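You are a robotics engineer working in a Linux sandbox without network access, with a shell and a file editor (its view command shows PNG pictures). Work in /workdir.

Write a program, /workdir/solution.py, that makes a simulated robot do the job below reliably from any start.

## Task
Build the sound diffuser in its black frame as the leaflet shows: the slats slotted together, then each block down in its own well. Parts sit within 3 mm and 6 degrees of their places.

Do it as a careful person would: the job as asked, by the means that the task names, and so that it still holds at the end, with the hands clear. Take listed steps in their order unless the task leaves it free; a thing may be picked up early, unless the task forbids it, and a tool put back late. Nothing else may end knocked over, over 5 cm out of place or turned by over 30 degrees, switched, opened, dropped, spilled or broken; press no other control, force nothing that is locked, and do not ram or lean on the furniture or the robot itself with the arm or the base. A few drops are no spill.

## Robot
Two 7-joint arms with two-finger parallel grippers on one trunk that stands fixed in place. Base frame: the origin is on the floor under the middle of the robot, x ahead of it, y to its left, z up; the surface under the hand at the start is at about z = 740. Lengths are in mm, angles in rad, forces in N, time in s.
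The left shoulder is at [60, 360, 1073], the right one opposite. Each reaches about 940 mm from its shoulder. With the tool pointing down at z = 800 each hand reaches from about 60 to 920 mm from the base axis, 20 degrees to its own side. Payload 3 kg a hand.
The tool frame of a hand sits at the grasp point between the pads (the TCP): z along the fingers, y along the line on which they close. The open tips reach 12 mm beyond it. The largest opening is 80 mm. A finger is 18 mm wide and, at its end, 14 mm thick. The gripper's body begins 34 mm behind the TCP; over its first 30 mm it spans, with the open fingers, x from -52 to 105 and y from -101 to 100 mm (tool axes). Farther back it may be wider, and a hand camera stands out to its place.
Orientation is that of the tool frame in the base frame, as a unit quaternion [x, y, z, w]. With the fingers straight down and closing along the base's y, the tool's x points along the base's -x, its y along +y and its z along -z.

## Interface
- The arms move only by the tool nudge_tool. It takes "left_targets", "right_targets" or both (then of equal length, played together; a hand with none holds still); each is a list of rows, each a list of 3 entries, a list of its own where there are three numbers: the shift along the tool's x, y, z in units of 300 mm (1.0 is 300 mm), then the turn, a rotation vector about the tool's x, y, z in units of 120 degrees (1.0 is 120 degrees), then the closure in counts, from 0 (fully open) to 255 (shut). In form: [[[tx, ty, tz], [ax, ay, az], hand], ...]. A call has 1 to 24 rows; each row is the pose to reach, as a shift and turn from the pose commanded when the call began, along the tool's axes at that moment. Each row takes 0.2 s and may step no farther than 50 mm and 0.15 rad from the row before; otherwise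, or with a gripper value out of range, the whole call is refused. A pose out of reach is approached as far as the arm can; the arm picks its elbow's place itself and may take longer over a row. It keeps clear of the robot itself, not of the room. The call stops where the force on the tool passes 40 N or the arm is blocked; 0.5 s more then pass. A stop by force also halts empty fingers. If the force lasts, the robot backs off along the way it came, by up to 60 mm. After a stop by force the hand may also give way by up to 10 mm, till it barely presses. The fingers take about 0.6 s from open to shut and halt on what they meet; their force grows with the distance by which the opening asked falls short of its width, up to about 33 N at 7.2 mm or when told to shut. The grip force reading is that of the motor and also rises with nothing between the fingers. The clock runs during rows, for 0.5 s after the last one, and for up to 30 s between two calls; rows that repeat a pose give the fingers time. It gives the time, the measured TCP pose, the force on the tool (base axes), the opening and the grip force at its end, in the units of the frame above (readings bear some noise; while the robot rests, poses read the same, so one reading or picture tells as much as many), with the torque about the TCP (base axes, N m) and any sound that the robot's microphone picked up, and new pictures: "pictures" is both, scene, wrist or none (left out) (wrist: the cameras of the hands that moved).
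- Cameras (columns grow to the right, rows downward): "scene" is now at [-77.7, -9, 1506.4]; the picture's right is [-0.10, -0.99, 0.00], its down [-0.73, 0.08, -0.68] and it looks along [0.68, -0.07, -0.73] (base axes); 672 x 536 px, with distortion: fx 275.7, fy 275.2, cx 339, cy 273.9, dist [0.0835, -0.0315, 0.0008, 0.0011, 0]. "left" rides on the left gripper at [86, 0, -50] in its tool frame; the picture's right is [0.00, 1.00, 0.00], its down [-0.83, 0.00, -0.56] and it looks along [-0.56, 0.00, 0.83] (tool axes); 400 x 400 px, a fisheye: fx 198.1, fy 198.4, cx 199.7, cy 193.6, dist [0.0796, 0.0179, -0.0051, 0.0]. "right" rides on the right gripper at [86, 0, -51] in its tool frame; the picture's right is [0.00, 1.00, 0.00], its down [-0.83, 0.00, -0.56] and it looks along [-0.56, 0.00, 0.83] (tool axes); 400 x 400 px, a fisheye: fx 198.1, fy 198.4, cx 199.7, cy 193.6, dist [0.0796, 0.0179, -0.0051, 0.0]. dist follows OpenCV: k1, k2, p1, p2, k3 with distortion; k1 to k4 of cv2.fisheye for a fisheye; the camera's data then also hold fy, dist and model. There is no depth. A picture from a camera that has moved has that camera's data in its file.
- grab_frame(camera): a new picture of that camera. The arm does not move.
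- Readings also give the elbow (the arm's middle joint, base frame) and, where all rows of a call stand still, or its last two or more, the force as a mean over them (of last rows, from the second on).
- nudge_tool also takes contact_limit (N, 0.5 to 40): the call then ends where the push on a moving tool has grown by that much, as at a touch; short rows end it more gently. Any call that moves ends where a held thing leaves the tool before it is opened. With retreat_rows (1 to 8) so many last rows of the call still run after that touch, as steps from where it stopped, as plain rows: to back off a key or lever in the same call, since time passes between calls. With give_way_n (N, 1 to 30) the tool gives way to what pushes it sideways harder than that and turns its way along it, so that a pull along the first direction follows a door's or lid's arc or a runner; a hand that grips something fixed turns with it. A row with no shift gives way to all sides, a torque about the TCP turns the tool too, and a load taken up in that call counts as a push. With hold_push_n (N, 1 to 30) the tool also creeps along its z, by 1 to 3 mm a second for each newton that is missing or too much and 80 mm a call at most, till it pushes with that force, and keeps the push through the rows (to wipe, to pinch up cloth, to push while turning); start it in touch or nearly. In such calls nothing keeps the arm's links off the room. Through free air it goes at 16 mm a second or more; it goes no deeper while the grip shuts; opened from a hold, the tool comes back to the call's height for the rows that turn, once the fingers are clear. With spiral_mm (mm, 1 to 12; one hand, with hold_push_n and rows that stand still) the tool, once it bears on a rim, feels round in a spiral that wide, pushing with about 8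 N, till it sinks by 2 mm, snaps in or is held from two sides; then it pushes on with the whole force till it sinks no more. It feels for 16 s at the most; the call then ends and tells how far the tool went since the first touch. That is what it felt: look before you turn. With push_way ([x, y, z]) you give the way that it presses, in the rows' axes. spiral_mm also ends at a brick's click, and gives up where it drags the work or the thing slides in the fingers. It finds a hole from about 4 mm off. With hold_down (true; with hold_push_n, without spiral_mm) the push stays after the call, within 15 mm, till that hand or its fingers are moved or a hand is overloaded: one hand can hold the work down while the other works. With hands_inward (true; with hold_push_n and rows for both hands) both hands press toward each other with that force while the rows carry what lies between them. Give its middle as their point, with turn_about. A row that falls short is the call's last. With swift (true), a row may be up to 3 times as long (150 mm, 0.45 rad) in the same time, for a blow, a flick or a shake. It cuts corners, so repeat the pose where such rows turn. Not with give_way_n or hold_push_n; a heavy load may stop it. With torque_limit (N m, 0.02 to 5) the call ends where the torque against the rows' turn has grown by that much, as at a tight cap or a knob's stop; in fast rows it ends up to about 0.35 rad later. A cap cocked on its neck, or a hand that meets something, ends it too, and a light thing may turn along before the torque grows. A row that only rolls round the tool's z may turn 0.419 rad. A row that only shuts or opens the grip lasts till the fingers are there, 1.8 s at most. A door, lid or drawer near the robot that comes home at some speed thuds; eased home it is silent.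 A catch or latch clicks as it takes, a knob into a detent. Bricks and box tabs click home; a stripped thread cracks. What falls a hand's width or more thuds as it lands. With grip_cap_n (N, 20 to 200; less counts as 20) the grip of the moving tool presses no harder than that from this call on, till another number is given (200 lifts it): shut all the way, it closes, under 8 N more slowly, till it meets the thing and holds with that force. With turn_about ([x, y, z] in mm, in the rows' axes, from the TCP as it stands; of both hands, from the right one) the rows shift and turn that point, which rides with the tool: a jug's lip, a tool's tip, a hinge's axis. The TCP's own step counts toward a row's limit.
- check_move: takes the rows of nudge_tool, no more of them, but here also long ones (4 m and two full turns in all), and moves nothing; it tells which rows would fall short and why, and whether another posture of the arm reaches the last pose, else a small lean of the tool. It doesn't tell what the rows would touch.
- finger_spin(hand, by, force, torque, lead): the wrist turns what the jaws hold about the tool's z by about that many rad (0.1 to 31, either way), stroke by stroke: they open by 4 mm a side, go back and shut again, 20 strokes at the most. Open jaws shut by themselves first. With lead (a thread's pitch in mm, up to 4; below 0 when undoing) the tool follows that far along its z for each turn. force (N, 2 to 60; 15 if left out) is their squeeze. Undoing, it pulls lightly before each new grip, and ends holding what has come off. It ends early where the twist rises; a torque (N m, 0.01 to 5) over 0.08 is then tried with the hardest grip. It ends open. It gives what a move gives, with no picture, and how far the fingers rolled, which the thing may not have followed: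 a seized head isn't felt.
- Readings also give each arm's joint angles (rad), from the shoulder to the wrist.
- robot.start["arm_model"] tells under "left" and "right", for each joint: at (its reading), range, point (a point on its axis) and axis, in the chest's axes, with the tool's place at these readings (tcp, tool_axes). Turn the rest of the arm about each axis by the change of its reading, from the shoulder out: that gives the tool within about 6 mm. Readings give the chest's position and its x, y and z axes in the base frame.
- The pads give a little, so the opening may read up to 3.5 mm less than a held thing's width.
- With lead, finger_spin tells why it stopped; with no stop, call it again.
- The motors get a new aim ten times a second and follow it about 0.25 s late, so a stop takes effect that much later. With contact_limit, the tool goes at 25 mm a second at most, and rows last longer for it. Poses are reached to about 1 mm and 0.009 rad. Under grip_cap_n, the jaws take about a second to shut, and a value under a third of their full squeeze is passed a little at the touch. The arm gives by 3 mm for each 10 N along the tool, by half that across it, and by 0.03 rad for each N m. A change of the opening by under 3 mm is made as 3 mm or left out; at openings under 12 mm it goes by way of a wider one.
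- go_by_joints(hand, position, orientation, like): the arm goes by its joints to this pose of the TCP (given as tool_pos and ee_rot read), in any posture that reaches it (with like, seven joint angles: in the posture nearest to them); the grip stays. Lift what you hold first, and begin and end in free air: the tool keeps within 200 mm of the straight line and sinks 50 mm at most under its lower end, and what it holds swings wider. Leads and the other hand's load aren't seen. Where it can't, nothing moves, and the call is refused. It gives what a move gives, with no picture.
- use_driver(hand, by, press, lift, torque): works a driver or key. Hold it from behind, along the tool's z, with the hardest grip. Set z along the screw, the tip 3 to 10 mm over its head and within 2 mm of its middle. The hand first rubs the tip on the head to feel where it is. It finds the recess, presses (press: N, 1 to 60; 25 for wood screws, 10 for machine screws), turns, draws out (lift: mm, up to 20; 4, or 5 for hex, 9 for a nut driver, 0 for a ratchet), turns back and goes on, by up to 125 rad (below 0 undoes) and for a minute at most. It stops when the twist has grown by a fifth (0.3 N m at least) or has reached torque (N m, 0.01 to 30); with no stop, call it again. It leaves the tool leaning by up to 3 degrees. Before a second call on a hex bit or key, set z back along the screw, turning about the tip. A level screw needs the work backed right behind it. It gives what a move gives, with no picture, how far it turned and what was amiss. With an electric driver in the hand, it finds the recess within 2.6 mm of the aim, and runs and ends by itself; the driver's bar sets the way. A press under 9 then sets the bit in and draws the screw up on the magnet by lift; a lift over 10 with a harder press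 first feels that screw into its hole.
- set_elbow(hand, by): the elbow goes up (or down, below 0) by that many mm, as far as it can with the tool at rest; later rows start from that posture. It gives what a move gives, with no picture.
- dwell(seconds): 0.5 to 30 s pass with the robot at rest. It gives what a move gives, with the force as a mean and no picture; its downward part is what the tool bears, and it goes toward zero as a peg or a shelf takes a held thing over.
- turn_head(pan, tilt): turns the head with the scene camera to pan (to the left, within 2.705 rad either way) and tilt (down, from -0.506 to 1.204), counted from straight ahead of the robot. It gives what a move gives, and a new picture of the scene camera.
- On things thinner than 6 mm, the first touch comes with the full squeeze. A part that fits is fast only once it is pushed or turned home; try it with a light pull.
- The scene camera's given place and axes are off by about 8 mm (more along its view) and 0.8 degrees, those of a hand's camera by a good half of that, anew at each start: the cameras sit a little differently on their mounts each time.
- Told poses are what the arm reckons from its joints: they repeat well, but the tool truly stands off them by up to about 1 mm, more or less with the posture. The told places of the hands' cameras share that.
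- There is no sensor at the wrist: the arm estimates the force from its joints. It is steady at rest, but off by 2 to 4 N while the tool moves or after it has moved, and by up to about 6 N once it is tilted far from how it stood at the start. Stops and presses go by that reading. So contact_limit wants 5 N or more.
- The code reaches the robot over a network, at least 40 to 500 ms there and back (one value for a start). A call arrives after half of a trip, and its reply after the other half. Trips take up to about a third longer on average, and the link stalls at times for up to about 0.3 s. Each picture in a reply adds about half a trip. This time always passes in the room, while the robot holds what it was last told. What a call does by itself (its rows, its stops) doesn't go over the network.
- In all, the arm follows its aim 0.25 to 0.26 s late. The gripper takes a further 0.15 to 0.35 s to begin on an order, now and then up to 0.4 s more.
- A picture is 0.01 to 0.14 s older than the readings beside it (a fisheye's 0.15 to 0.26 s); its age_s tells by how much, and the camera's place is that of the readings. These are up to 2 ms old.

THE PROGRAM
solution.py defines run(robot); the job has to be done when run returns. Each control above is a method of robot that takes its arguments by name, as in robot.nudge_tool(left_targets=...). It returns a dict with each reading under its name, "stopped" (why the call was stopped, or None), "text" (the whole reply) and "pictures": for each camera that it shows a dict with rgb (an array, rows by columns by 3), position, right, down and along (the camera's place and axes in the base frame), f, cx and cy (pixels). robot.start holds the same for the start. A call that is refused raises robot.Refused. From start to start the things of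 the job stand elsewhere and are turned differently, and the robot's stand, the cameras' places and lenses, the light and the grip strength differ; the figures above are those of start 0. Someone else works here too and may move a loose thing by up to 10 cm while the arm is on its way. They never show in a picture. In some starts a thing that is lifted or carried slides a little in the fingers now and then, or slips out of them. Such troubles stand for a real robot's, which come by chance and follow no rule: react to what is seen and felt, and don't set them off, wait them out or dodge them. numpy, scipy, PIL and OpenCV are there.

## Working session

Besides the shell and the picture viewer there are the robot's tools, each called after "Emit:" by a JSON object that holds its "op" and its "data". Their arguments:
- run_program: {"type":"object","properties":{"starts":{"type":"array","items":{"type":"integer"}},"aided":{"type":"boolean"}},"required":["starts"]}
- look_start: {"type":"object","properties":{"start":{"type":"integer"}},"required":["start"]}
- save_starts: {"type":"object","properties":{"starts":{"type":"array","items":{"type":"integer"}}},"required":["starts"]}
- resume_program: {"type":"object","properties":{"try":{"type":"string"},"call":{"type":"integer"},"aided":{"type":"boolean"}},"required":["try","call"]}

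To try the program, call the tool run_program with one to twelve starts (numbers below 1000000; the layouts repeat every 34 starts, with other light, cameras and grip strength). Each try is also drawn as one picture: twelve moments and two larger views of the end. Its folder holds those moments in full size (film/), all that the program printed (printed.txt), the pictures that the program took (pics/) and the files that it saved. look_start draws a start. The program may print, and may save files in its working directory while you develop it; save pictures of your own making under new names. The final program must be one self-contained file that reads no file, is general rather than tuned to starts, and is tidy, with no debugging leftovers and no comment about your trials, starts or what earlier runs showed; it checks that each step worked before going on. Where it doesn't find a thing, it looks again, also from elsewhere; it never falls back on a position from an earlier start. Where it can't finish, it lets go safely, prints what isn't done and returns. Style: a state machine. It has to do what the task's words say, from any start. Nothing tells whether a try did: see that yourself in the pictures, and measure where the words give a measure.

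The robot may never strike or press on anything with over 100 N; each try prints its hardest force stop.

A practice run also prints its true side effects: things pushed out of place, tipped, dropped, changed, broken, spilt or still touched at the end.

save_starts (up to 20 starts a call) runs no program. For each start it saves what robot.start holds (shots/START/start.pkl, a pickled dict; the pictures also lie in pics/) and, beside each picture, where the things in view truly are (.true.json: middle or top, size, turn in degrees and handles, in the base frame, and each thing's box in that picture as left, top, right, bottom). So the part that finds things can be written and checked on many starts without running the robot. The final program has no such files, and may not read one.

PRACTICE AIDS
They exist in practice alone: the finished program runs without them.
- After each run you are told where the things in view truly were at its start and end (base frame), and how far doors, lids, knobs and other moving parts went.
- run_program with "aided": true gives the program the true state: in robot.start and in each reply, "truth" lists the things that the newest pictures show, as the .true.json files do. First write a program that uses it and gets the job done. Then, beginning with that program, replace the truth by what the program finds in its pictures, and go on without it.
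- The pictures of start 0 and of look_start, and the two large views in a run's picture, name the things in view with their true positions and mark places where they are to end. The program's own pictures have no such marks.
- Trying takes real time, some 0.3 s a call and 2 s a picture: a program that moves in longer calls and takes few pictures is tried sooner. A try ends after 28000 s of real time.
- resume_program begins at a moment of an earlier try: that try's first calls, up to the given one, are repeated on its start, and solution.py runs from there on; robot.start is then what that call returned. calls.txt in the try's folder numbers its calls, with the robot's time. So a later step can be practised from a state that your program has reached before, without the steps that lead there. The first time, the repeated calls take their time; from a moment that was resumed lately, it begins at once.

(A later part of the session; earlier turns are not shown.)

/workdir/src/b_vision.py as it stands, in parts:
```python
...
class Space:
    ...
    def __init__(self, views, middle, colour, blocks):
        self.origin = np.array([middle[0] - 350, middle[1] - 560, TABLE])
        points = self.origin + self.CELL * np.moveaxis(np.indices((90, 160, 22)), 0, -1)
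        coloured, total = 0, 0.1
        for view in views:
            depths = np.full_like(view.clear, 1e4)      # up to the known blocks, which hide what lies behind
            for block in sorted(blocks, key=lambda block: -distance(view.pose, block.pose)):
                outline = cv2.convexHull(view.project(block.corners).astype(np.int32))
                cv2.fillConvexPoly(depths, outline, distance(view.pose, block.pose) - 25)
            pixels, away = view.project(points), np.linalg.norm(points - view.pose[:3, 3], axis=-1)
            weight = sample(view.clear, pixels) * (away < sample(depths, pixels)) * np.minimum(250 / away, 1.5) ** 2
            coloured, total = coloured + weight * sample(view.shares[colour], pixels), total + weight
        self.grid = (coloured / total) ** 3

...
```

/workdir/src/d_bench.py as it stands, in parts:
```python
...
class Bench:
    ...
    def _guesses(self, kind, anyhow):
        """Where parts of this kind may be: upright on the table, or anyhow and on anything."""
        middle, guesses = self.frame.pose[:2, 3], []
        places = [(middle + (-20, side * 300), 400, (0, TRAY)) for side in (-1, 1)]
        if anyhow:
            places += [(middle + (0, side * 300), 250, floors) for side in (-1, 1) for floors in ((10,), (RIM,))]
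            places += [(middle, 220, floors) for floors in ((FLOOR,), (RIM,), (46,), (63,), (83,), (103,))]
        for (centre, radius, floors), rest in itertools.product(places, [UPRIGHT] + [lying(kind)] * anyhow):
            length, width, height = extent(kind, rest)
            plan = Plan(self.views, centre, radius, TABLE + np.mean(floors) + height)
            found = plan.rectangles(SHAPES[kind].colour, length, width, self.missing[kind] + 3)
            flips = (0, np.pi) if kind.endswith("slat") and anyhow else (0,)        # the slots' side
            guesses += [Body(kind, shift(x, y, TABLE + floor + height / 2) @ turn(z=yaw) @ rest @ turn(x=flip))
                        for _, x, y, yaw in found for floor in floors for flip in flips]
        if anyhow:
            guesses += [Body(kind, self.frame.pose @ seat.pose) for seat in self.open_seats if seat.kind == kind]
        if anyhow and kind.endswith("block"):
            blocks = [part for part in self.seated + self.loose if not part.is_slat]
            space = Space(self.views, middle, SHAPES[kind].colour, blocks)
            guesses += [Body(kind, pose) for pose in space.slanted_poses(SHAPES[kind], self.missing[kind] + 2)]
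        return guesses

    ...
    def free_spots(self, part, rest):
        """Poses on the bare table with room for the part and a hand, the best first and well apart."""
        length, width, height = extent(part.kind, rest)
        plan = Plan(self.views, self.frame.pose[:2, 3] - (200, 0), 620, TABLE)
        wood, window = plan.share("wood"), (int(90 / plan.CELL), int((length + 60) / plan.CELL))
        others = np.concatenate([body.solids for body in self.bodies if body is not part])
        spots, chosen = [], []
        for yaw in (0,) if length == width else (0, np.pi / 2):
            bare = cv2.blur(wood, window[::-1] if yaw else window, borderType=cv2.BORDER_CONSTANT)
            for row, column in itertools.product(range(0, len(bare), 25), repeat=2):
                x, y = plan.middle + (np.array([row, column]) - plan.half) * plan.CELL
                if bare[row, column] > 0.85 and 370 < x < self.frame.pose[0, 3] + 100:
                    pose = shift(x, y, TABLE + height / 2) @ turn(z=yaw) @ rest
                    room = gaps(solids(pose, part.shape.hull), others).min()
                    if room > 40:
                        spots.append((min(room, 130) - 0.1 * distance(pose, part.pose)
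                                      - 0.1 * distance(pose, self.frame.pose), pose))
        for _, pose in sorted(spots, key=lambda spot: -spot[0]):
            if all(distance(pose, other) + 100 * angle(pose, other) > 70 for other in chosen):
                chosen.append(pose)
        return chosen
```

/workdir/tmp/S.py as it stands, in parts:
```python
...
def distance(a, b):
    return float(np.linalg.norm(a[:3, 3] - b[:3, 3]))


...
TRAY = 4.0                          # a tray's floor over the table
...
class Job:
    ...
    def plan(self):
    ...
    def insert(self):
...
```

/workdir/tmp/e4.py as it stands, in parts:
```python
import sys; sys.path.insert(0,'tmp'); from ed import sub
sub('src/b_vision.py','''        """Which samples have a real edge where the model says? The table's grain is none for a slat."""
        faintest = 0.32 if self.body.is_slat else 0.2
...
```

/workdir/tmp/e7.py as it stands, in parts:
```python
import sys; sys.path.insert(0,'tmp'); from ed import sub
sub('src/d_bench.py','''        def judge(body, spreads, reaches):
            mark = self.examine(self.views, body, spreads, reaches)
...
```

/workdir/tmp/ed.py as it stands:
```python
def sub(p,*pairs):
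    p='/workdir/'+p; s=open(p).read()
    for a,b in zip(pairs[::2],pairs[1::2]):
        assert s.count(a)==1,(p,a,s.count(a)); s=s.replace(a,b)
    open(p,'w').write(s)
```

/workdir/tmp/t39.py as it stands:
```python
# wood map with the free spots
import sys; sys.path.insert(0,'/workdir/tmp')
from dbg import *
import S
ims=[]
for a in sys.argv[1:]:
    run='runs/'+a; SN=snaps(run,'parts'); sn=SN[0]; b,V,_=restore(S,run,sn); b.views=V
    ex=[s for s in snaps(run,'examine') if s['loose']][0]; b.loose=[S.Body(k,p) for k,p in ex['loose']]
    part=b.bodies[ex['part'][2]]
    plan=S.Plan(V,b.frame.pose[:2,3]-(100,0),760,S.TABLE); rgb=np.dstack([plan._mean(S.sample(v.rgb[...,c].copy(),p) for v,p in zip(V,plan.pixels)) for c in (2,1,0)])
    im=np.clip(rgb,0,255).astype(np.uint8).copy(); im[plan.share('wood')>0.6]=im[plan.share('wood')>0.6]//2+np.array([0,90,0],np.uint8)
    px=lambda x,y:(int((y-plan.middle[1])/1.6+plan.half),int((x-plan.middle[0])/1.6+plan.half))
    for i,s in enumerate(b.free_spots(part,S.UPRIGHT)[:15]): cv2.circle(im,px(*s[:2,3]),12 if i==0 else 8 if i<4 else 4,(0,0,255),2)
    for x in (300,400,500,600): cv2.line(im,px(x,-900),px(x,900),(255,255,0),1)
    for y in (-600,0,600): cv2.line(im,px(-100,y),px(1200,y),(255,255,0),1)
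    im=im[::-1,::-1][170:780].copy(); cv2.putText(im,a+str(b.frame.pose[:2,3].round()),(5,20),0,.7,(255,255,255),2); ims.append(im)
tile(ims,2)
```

View /workdir/tmp/t.png

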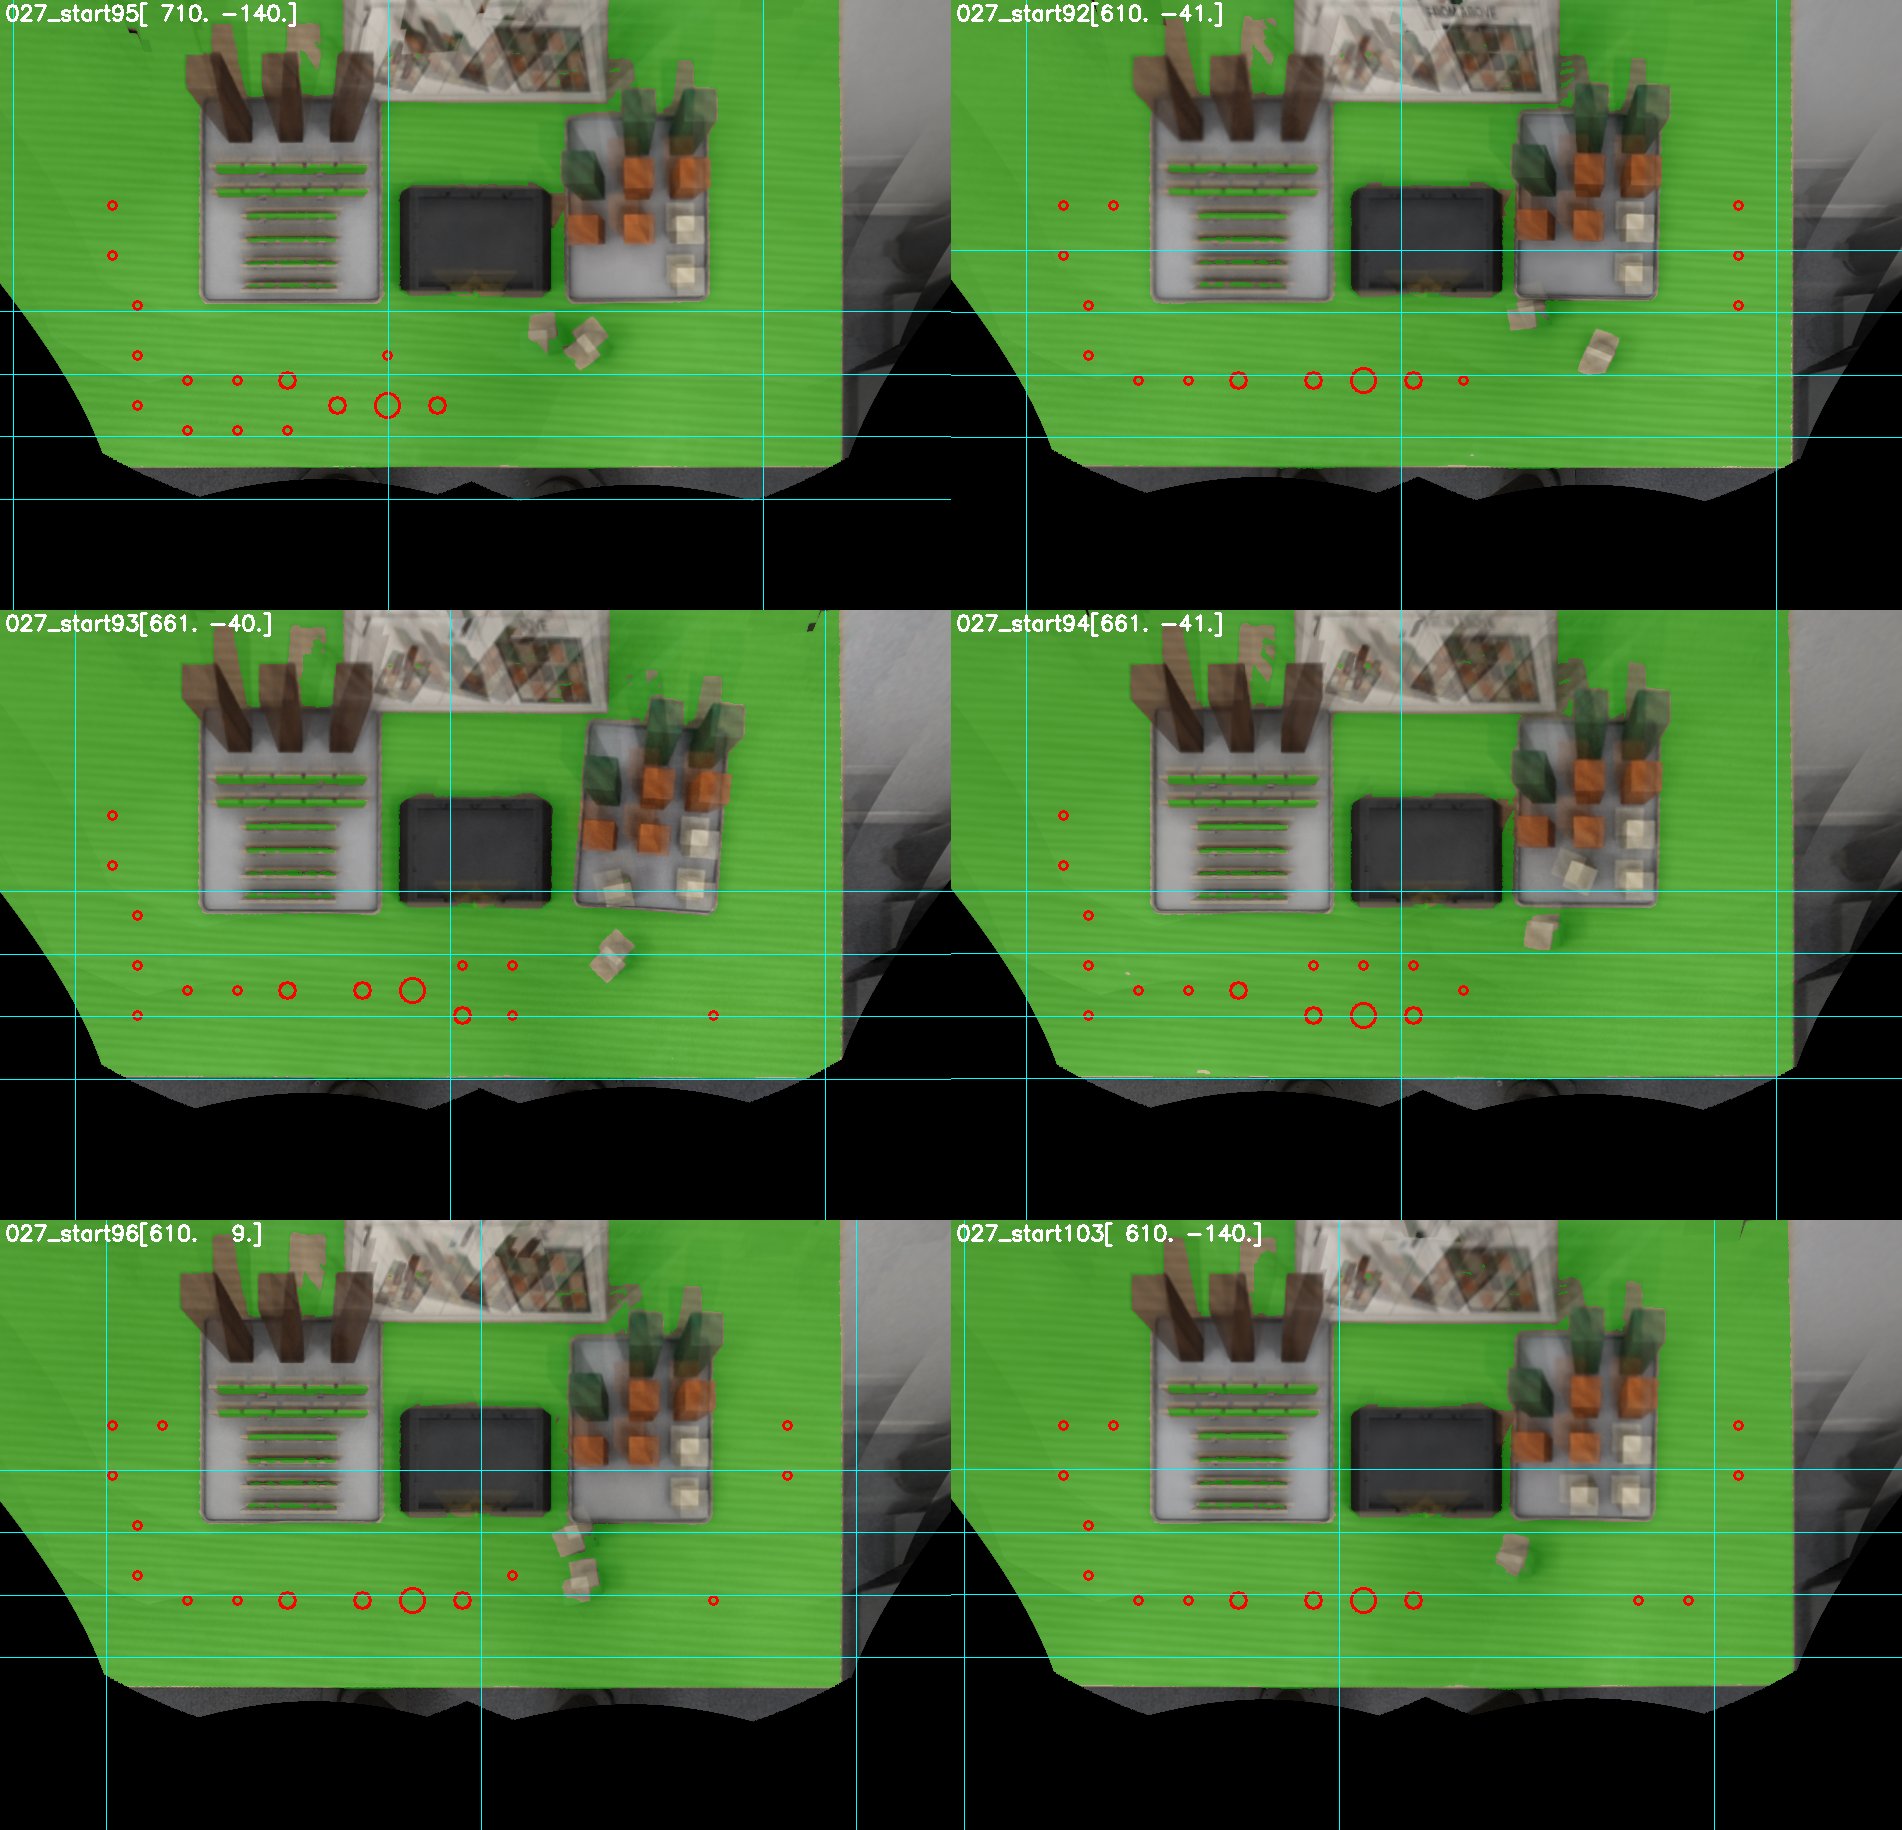

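```bash
cd /workdir && python3 - <<'EOF'
import sys; sys.path.insert(0,'tmp')
from ed import sub
sub('src/d_bench.py','''        """Poses on the bare table with room for the part and a hand, the best first and well apart."""
''','''        """Poses on the bare table, well apart. The first have most room, and are far from the table's edge."""
''','''        others = np.concatenate([body.solids for body in self.bodies if body is not part])
        spots, chosen = [], []
''','''        outline = cv2.convexHull(np.argwhere(cv2.blur(wood, (15, 15)) > 0.8)[:, ::-1].astype(np.int32))
        inland = plan.CELL * cv2.distanceTransform(cv2.fillConvexPoly(np.zeros(wood.shape, np.uint8), outline, 1),
                                                   cv2.DIST_L2, 3)
        others = np.concatenate([body.solids for body in self.bodies if body is not part])
        spots, chosen = [], []
''','''                        spots.append((min(room, 130) - 0.1 * distance(pose, part.pose)
                                      - 0.1 * distance(pose, self.frame.pose), pose))
''','''                        way = distance(pose, part.pose) + distance(pose, self.frame.pose)
                        spots.append((min(room, 130) + min(inland[row, column], 200) - 0.1 * way, pose))
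''')
EOF
sh tmp/build.sh; rm -f tmp/t.png; python3 tmp/t39.py 027_start95 027_start92 027_start96 027_start103; cat tmp/t4.py tmp/t23.py
```

```text
1949 solution.py
# offline planner test on all layouts
import sys; sys.path.insert(0,'/workdir/tmp')
from dbg import *
import S
class Rob:
    Refused=KeyError
    def check_move(s,**k): return {'text':'ok'}
def world(n):
    r=Rob(); r.start=pickle.load(open(f'shots/{n}/start.pkl','rb'))
    th=json.load(open(f'shots/{n}/pics/000_scene.true.json'))['things']
    for f in glob.glob(f'shots/{n}/pics/*.true.json'):
        for t in json.load(open(f))['things']:
            if not any(np.allclose(t['centre'],u['centre']) for u in th): th.append(t)
    b=S.Bench()
    for t in th: b.loose.append(S.Body(t['name'].replace(' wooden',''),S.shift(*t['centre'])@S.turn(z=np.radians(t['yaw']))))
    ls=[p for p in b.loose if p.is_slat]; cy=ls[0].pose[1,3]-295; cx=min(p.pose[0,3] for p in ls)+70
    b.set_frame(S.shift(cx,cy,740)); b.leaflet=S.Body('leaflet',S.shift(cx+226,cy,740)@S.turn(y=.49))
    b.loose=[p for p in b.loose if p.kind!='brown block']
    for d in (-80,0,80): b.loose.append(S.Body('brown block',S.shift(cx+179,cy+295+d,796.5)))
    k=0
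    for kind,c in b.missing.items():
        for i in range(c):
            b.loose.append(S.Body(kind,S.shift(cx+170,cy-420-70*k,744+S.SHAPES[kind].size[2]/2))); k+=1
    return r,b,cx,cy,k
class FakePlan(S.Plan):
    def __init__(s,views,middle,radius,height): s.middle=np.asarray(middle,float); s.half=int(radius/s.CELL)
    def share(s,c):
        t=np.arange(-s.half,s.half+1)*s.CELL; x,y=np.meshgrid(s.middle[0]+t,s.middle[1]+t,indexing='ij')
        return ((x>CX-370)&((x<CX-115)|(abs(y-CY)>460))&(y-CY>-580)).astype(np.float32)
S.Plan=FakePlan
for n in map(int,sys.argv[1:]):
    r,b,CX,CY,k=world(n); arms=[S.Arm(r,'left'),S.Arm(r,'right')]; P=S.Planner(b,arms,lambda m:True); out=[]; t=time.time()
    while b.open_seats and len(out)<40:
        m=P.next_move()
        if not m: out.append('STUCK'); break
        g=m.grip; lean=np.degrees(np.arcsin(-g[2,0])); yaw=np.degrees(m.arm._split(m.goal@g)[3])
        off=np.hypot(*g[:2,3])
        out.append(f"{m.arm.name[0].upper()}{m.part.kind[0]}{'' if m.seat else '>'+str(m.goal[:2,3].round().astype(int))}"+(f"/{lean:.0f}" if abs(lean)>1 else '')+(f"o{off:.0f}" if off>1 else '')+(f"y{yaw:.0f}" if abs(yaw)>1 else ''))
        if m.seat: b.occupy(m.seat,m.part)
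        else: m.part.pose=m.goal
    print(n,(int(CX),int(CY)),k,f'{time.time()-t:.0f}s',' '.join(out))
# offline: fallen blocks
import sys; sys.path.insert(0,'/workdir/tmp')
src=open('/workdir/tmp/t4.py').read().split('for n in map')[0]; exec(src)
rng=np.random.default_rng(int(sys.argv[1]))
for trial in range(int(sys.argv[2])):
    n=int(rng.integers(34)); r,b,CX,CY,k=world(n); arms=[S.Arm(r,'left'),S.Arm(r,'right')]; P=S.Planner(b,arms,lambda m:True); out=[]
    b.holders=[S.Body('holder',p.pose) for p in b.loose if p.is_slat]
    at=6+int(rng.choice(list(range(14))+[0,1,2,3]))
    for s in b.seats[:at]:
        c=[p for p in b.loose if p.kind==s.kind]; b.occupy(s,min(c,key=lambda p:p.pose[0,3]+rng.normal(0,50)))
    kind=b.open_seats[0].kind; c=[p for p in b.loose if p.kind==kind]; p=c[rng.integers(len(c))]
    where=rng.choice(['near','near','near','frame','way']); h=p.shape.size[2]
    for i in range(300):
        o=b.frame.pose[:2,3]; a=p.pose[:2,3]
        xy=a+rng.normal(0,30,2) if where=='near' else o+rng.uniform(-1,1,2)*[60,105] if where=='frame' else a+(o-a)*rng.random()+rng.normal(0,40,2)
        if i==200: where='way'
        z=786 if where=='frame' else 744 if xy[0]>CX-95 and abs(xy[1]-CY)>140 else 740
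        T=S.shift(*xy,z+19)@S.turn(z=rng.uniform(0,6.3))@S.lying(kind)
        if S.gaps(S.solids(T,p.shape.hull),np.concatenate([q.solids for q in b.bodies+b.holders if q is not p])).min()>-0.1: break
    p.pose=T; t=time.time(); desc=f'{at} {kind[:5]} {where} {T[:3,3].round()} yaw{np.degrees(np.arctan2(T[1,2],T[0,2]))%180:.0f}'
    while b.open_seats and b.open_seats[0].kind==kind and len(out)<14:
        m=P.next_move()
        if not m: out.append('STUCK'); break
        tl=lambda T:f'{np.degrees(np.arccos(-T[2,2])):.0f}'
        out.append(f"{m.arm.name[0].upper()}{m.part.kind[:2]}{'*' if m.part is p else ''}{'' if m.seat else '>'}"+(f"s{np.degrees(m.slant):.0f}" if m.slant else '')+(f"({tl(m.take)}/{tl(m.put)} c{m.cost:.0f})" if not m.part.is_upright else ''))
        if m.seat: b.occupy(m.seat,m.part)
        else: m.part.pose=m.goal
    print(n,(int(CX),int(CY)),desc,f'{time.time()-t:.0f}s',' '.join(out),flush=True)
```

View /workdir/tmp/t.png

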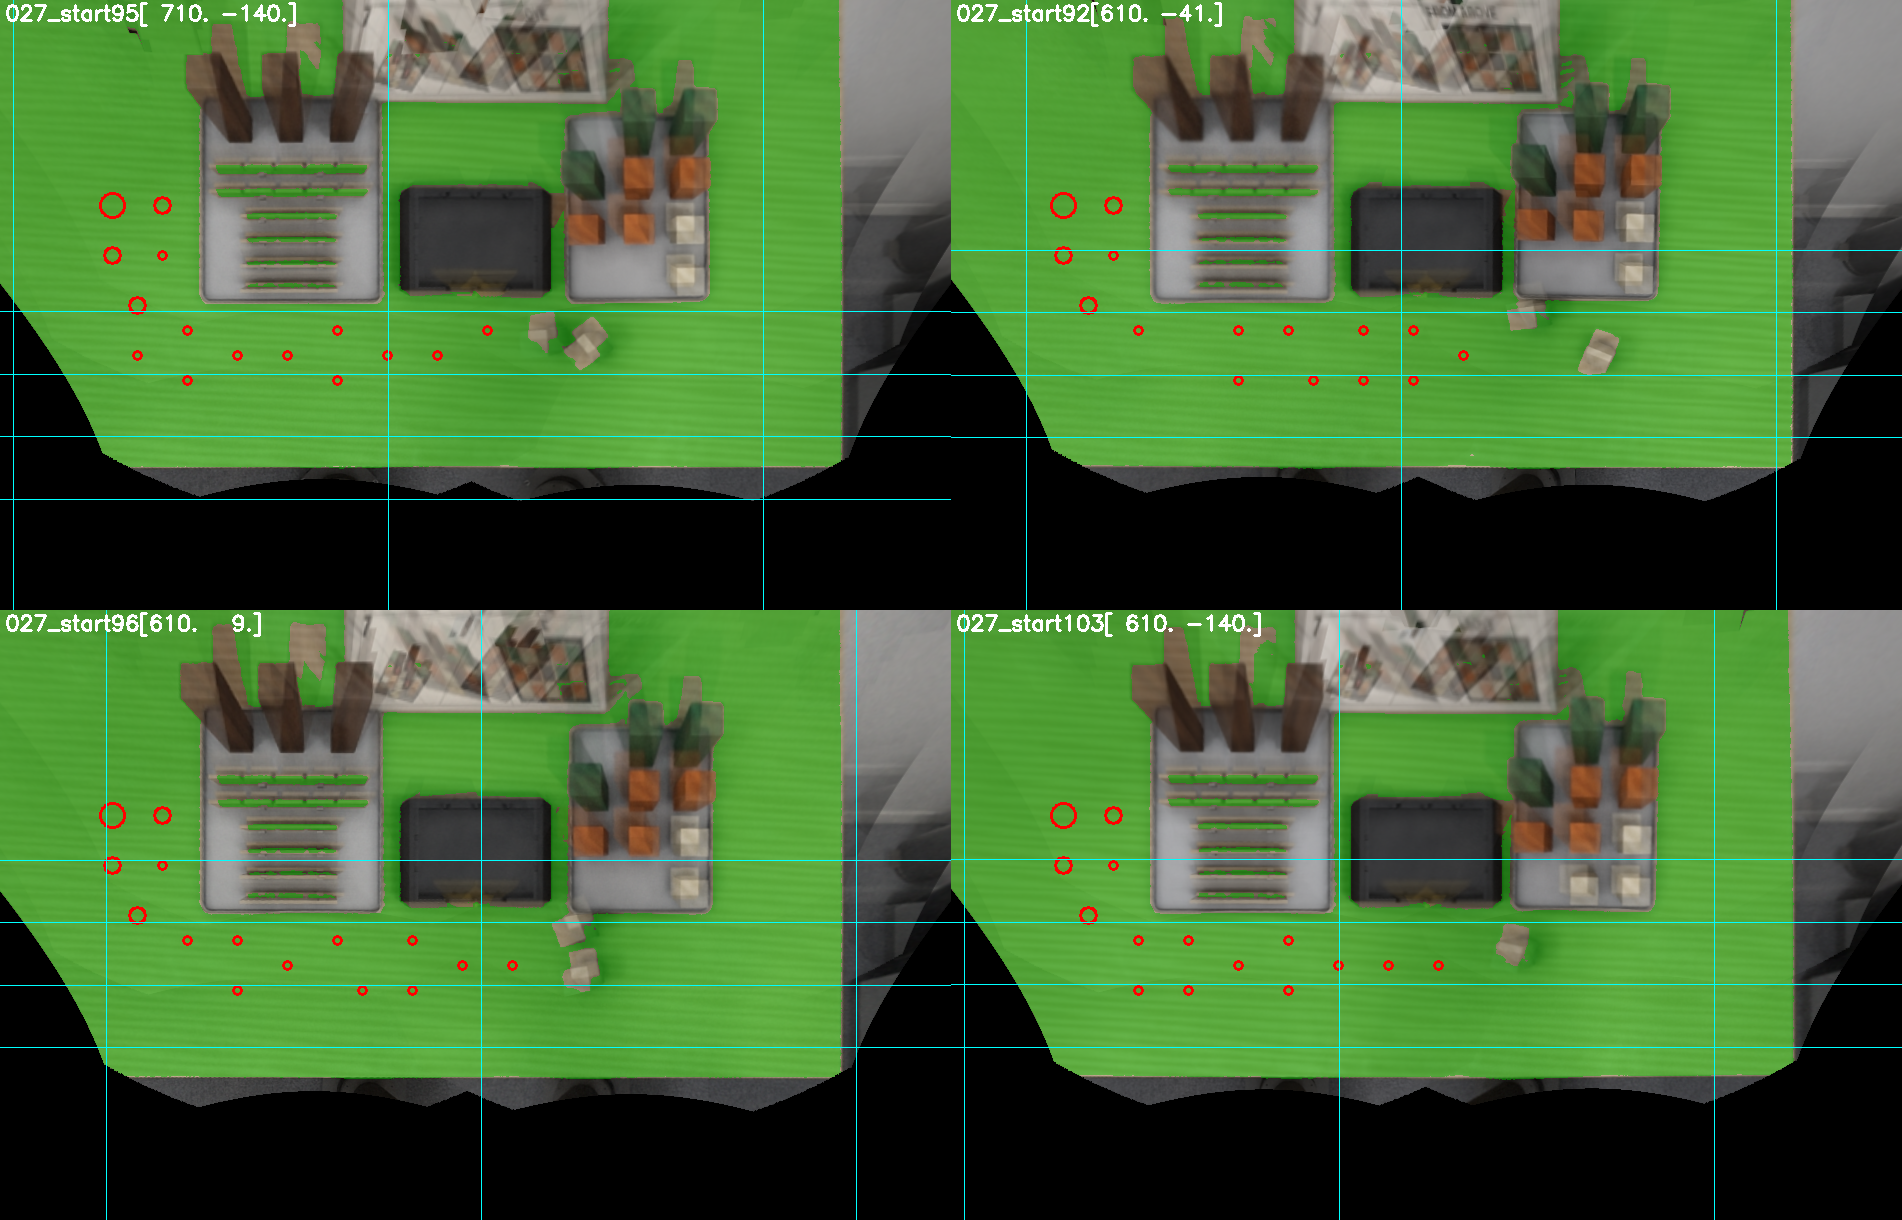

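```bash
cd /workdir && python3 - <<'EOF'
import sys; sys.path.insert(0,'tmp')
from ed import sub
sub('src/d_bench.py','min(room, 130) + min(inland[row, column], 200)','min(room, 110) + min(inland[row, column], 180)',
'places = [(middle + (-20, side * 300), 400, (0, TRAY)) for side in (-1, 1)]','places = [(middle + (-20, side * 340), 400, (0, TRAY)) for side in (-1, 1)]')
sub('src/b_vision.py','middle[1] - 560','middle[1] - 700','(90, 160, 22)','(90, 200, 22)')
sub('tmp/t4.py',"(x>CX-370)","(x>CX-360)")
EOF
sh tmp/build.sh; (OMP_NUM_THREADS=1 timeout 550 python3 tmp/t4.py 0 2 4 6 8 10 12 14 16 18 20 22 24 26 28 30 32 > tmp/o1.txt & OMP_NUM_THREADS=1 timeout 550 python3 tmp/t4.py 1 3 5 7 9 11 13 15 17 19 21 23 25 27 29 31 33 > tmp/o2.txt; wait); cat tmp/o1.txt tmp/o2.txt | cut -c1-200
```

```text
1949 solution.py
0 (610, -40) 1 15s Lb>[671 501] Lly-90 Lly-90 Lsy-180 Ls Ls Ls Rwy90 Rwy90 Rw Rw Roy90 Ro Roy90 Ro Rgy180 Rgy90 Rg Lb Lb Lb
2 (660, 10) 1 17s Lb>[721 551]/5 Lly-90 Lly-90 Ls Ls Lsy-180 Ls Rwy90 Rw Rw Rw Ro Ro Roy90 Ro Rg/10 Rgy90 Rg Lb Lb/5 Lb/10
4 (610, -40) 1 16s Lb>[671 501] Lly-90 Lly-90 Lsy-180 Ls Ls Ls Rw Rw Rw Rw Ro Ro Roy90 Ro Rg Rgy90 Rg Lb Lb Lb
6 (660, -40) 1 19s Lb>[721 501]/10 Lly-90 Lly-90 Lsy-180 Ls Ls Ls Rw Rw Rw Rw Ro Ro Roy90 Ro Rg Rgy90 Rg/5 Lb Lb/5 Lb/15
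8 (710, -40) 1 17s Lb>[771 501]/25 Ll/10y-90 Lly-90 Ls Lsy-180 Ls/5 Ls/15 Rw/5 Rw Rw Rw Ro Ro Roy90 Ro Rg/15 Rg/15y90 Rg/20 Lb/15 Lb/20 Lb/30
10 (710, -90) 1 17s Lb>[771 451]/25 Ll/10y-90 Ll/5y-90 Ls Ls/5 Ls/15 Ls/-30y-180 Rw Rw Rw Rw Ro Ro Roy90 Ro Rg/5 Rg/15y90 Rg/25 Lb/25 Lb/20 Lb/35
12 (610, -140) 1 16s Lb>[671 401] Lly-90 Lly-90 Ls Lsy-180 Lsy-180 Rs/10 Rw Rwy90 Rw Rw Ro Ro Roy90 Ro Rg Rgy90 Rg Lb/5 Lb Lb/10
14 (660, -90) 1 17s Lb>[721 451]/10 Ll/5y-90 Lly-90 Lsy-180 Lsy-180 Ls Ls/-10y-180 Rw Rw Rw Rw Ro Ro Roy90 Ro Rg Rgy90 Rg/5 Lb/10 Lb/10 Lb/-15y-180
16 (610, -90) 1 16s Lb>[671 451] Lly-90 Lly-90 Ls Ls Ls Lsy-180 Rwy90 Rw Rwy90 Rw Roy90 Ro Roy90 Ro Rgy180 Rgy90 Rg Lb Lb Lb/5
18 (610, -90) 1 16s Lb>[671 451] Lly-90 Lly-90 Ls Ls Ls Lsy-180 Rw Rw Rw Rw Ro Ro Roy90 Ro Rg Rgy90 Rg Lb Lb Lb/5
20 (710, -90) 1 16s Lb>[771 451]/25 Ll/10y-90 Ll/5y-90 Ls Ls/5 Ls/-15y-180 Ls/-30y-180 Rw Rw Rw Rw Ro Ro Roy90 Ro Rg/5 Rg/15y90 Rg/25 Lb/25 Lb/20 Lb/35
22 (610, -40) 1 16s Lb>[671 501] Lly-90 Lly-90 Lsy-180 Ls Ls Ls Rw Rw Rw Rwy90 Ro Ro Roy90 Ro Rg Rgy90 Rg Lb Lb Lb
24 (610, -40) 1 15s Lb>[671 501] Lly-90 Lly-90 Lsy-180 Ls Ls Ls Rwy90 Rwy180 Rw Rw Roy180 Ro Roy90 Ro Rgy180 Rgy90 Rg Lb Lb Lb
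26 (660, -40) 1 17s Lb>[721 501]/10 Lly-90 Lly-90 Lsy-180 Ls Ls Ls Rwy90 Rw Rw Rwy90 Roy90 Ro Roy90 Ro Rgy180 Rgy90 Rg/5 Lb Lb/5 Lb/15
28 (610, 10) 1 17s Lb>[671 551] Lly-90 Lly-90 Ls Lsy-180 Lsy-180 Lsy-180 Rw Rw Rw Rw Ro Ro Roy90 Ro Rg Rgy90 Rg Lb Lb Lb
30 (610, 60) 1 16s Lb>[671 601] Lly-90 Lly-90 Lsy-180 Lsy-180 Ls Lsy-180 Rw Rw Rw Rw Ro Ro Roy90 Ro Rg/10 Rgy90 Rg Lb Lb Lb
32 (610, 10) 1 16s Lb>[671 551] Lly-90 Lly-90 Ls Lsy-180 Lsy-180 Lsy-180 Rw Rw Rw Rw Ro Ro Roy90 Ro Rg Rgy90 Rg Lb Lb Lb
1 (610, -140) 1 15s Lb>[671 401] Lly-90 Lly-90 Ls Lsy-180 Lsy-180 Rs/10 Rwy90 Rw Rw Rw Ro Ro Roy90 Ro Rgy180 Rgy90 Rg Lb/5 Lb Lb/10
3 (660, 60) 1 18s Lb>[721 601]/5 Lly-90 Lly-90 Ls Ls Ls Lsy-180 Lw Rw Rw Rw Ro Ro/10 Roy90 Ro Rg/25 Rgy90 Rg Lb Lb/5 Lb/10
5 (610, 60) 1 16s Lb>[671 601] Lly-90 Lly-90 Lsy-180 Lsy-180 Ls Lsy-180 Rw Rw Rwy180 Rw Ro Ro Roy90 Ro Rg/10 Rgy90 Rg Lb Lb Lb
7 (660, -140) 1 19s Lb>[721 401]/15 Ll/10y-90 Lly-90 Ls Ls Ls/15 Ls/-30y-180 Rw Rw Rw Rw Ro Ro Roy90 Ro Rg Rgy90 Rg/10 Lb/20 Lb/10 Lb/20
9 (610, -40) 1 17s Lb>[671 501] Lly-90 Lly-90 Lsy-180 Ls Ls Ls Rw Rw Rw Rwy90 Ro Ro Roy90 Ro Rgy180 Rgy90 Rg Lb Lb Lb
11 (610, 10) 1 17s Lb>[671 551] Lly-90 Lly-90 Ls Lsy-180 Lsy-180 Lsy-180 Rw Rw Rw Rw Ro Ro Roy90 Ro Rg Rgy90 Rg Lb Lb Lb
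13 (610, 10) 1 17s Lb>[671 551] Lly-90 Lly-90 Ls Lsy-180 Lsy-180 Lsy-180 Rw Rw Rw Rw Ro Ro Roy90 Ro Rg Rgy90 Rg Lb Lb Lb
15 (660, 10) 1 18s Lb>[721 551]/5 Lly-90 Lly-90 Ls Ls Lsy-180 Ls Rw Rw Rw Rwy90 Roy90 Ro Roy90 Ro Rg/-10y180 Rgy90 Rg/5 Lb Lb/5 Lb/10
17 (660, -90) 1 16s Lb>[721 451]/10 Ll/5y-90 Lly-90 Lsy-180 Lsy-180 Lsy-180 Ls/-10y-180 Rw Rw Rw Rw Ro Ro Roy90 Ro Rg Rgy90 Rg/5 Lb/10 Lb/5 Lb/15
19 (660, -40) 1 16s Lb>[721 501]/10 Lly-90 Lly-90 Lsy-180 Ls Ls Ls Rw Rwy180 Rw Rw Ro Ro Roy90 Ro Rg Rgy90 Rg/5 Lb Lb/5 Lb/15
21 (610, -40) 1 16s Lb>[671 501] Lly-90 Lly-90 Lsy-180 Ls Ls Ls Rw Rw Rw Rw Ro Ro Roy90 Ro Rg Rgy90 Rg Lb Lb Lb
23 (710, 10) 1 16s Lb>[771 551]/20 Lly-90 Lly-90 Ls Lsy-180 Ls Ls/5 Lw Rw Rw Rw Ro Ro/10 Roy90 Ro Rg/25 Rg/15y90 Rg/20 Lb/5 Lb/20 Lb/25
25 (660, -40) 1 16s Lb>[721 501]/10 Lly-90 Lly-90 Lsy-180 Ls Ls Ls Rw Rw Rw Rwy90 Ro Ro Roy90 Ro Rg Rgy90 Rg/5 Lb Lb/5 Lb/15
27 (710, -140) 1 18s Lb>[771 401]/25 Ll/20o45y-90 Ll/15o45y-90 Ls/5 Ls/20 Ls/-30y-180 Ls/-40y-180 Rwy90 Rw Rw Rw Ro Ro Roy90 Ro Rg Rg/15y90 Rg/30 Lb/40 Lb/10 Lb/40
29 (660, -90) 1 16s Lb>[721 451]/10 Ll/5y-90 Lly-90 Lsy-180 Lsy-180 Ls Ls/15 Rw Rw Rw Rwy90 Ro Ro Roy90 Ro Rg Rgy90 Rg/5 Lb/10 Lb/10 Lb/15
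31 (610, 60) 1 16s Lb>[671 601] Lly-90 Lly-90 Lsy-180 Lsy-180 Ls Lsy-180 Rw Rw Rw Rw Ro Ro Roy90 Ro Rg/10 Rgy90 Rg Lb Lb Lb
33 (610, 10) 1 17s Lb>[671 551] Lly-90 Lly-90 Ls Lsy-180 Lsy-180 Lsy-180 Rw Rw Rw Rw Ro Ro Roy90 Ro Rg Rgy90 Rg Lb Lb Lb
```

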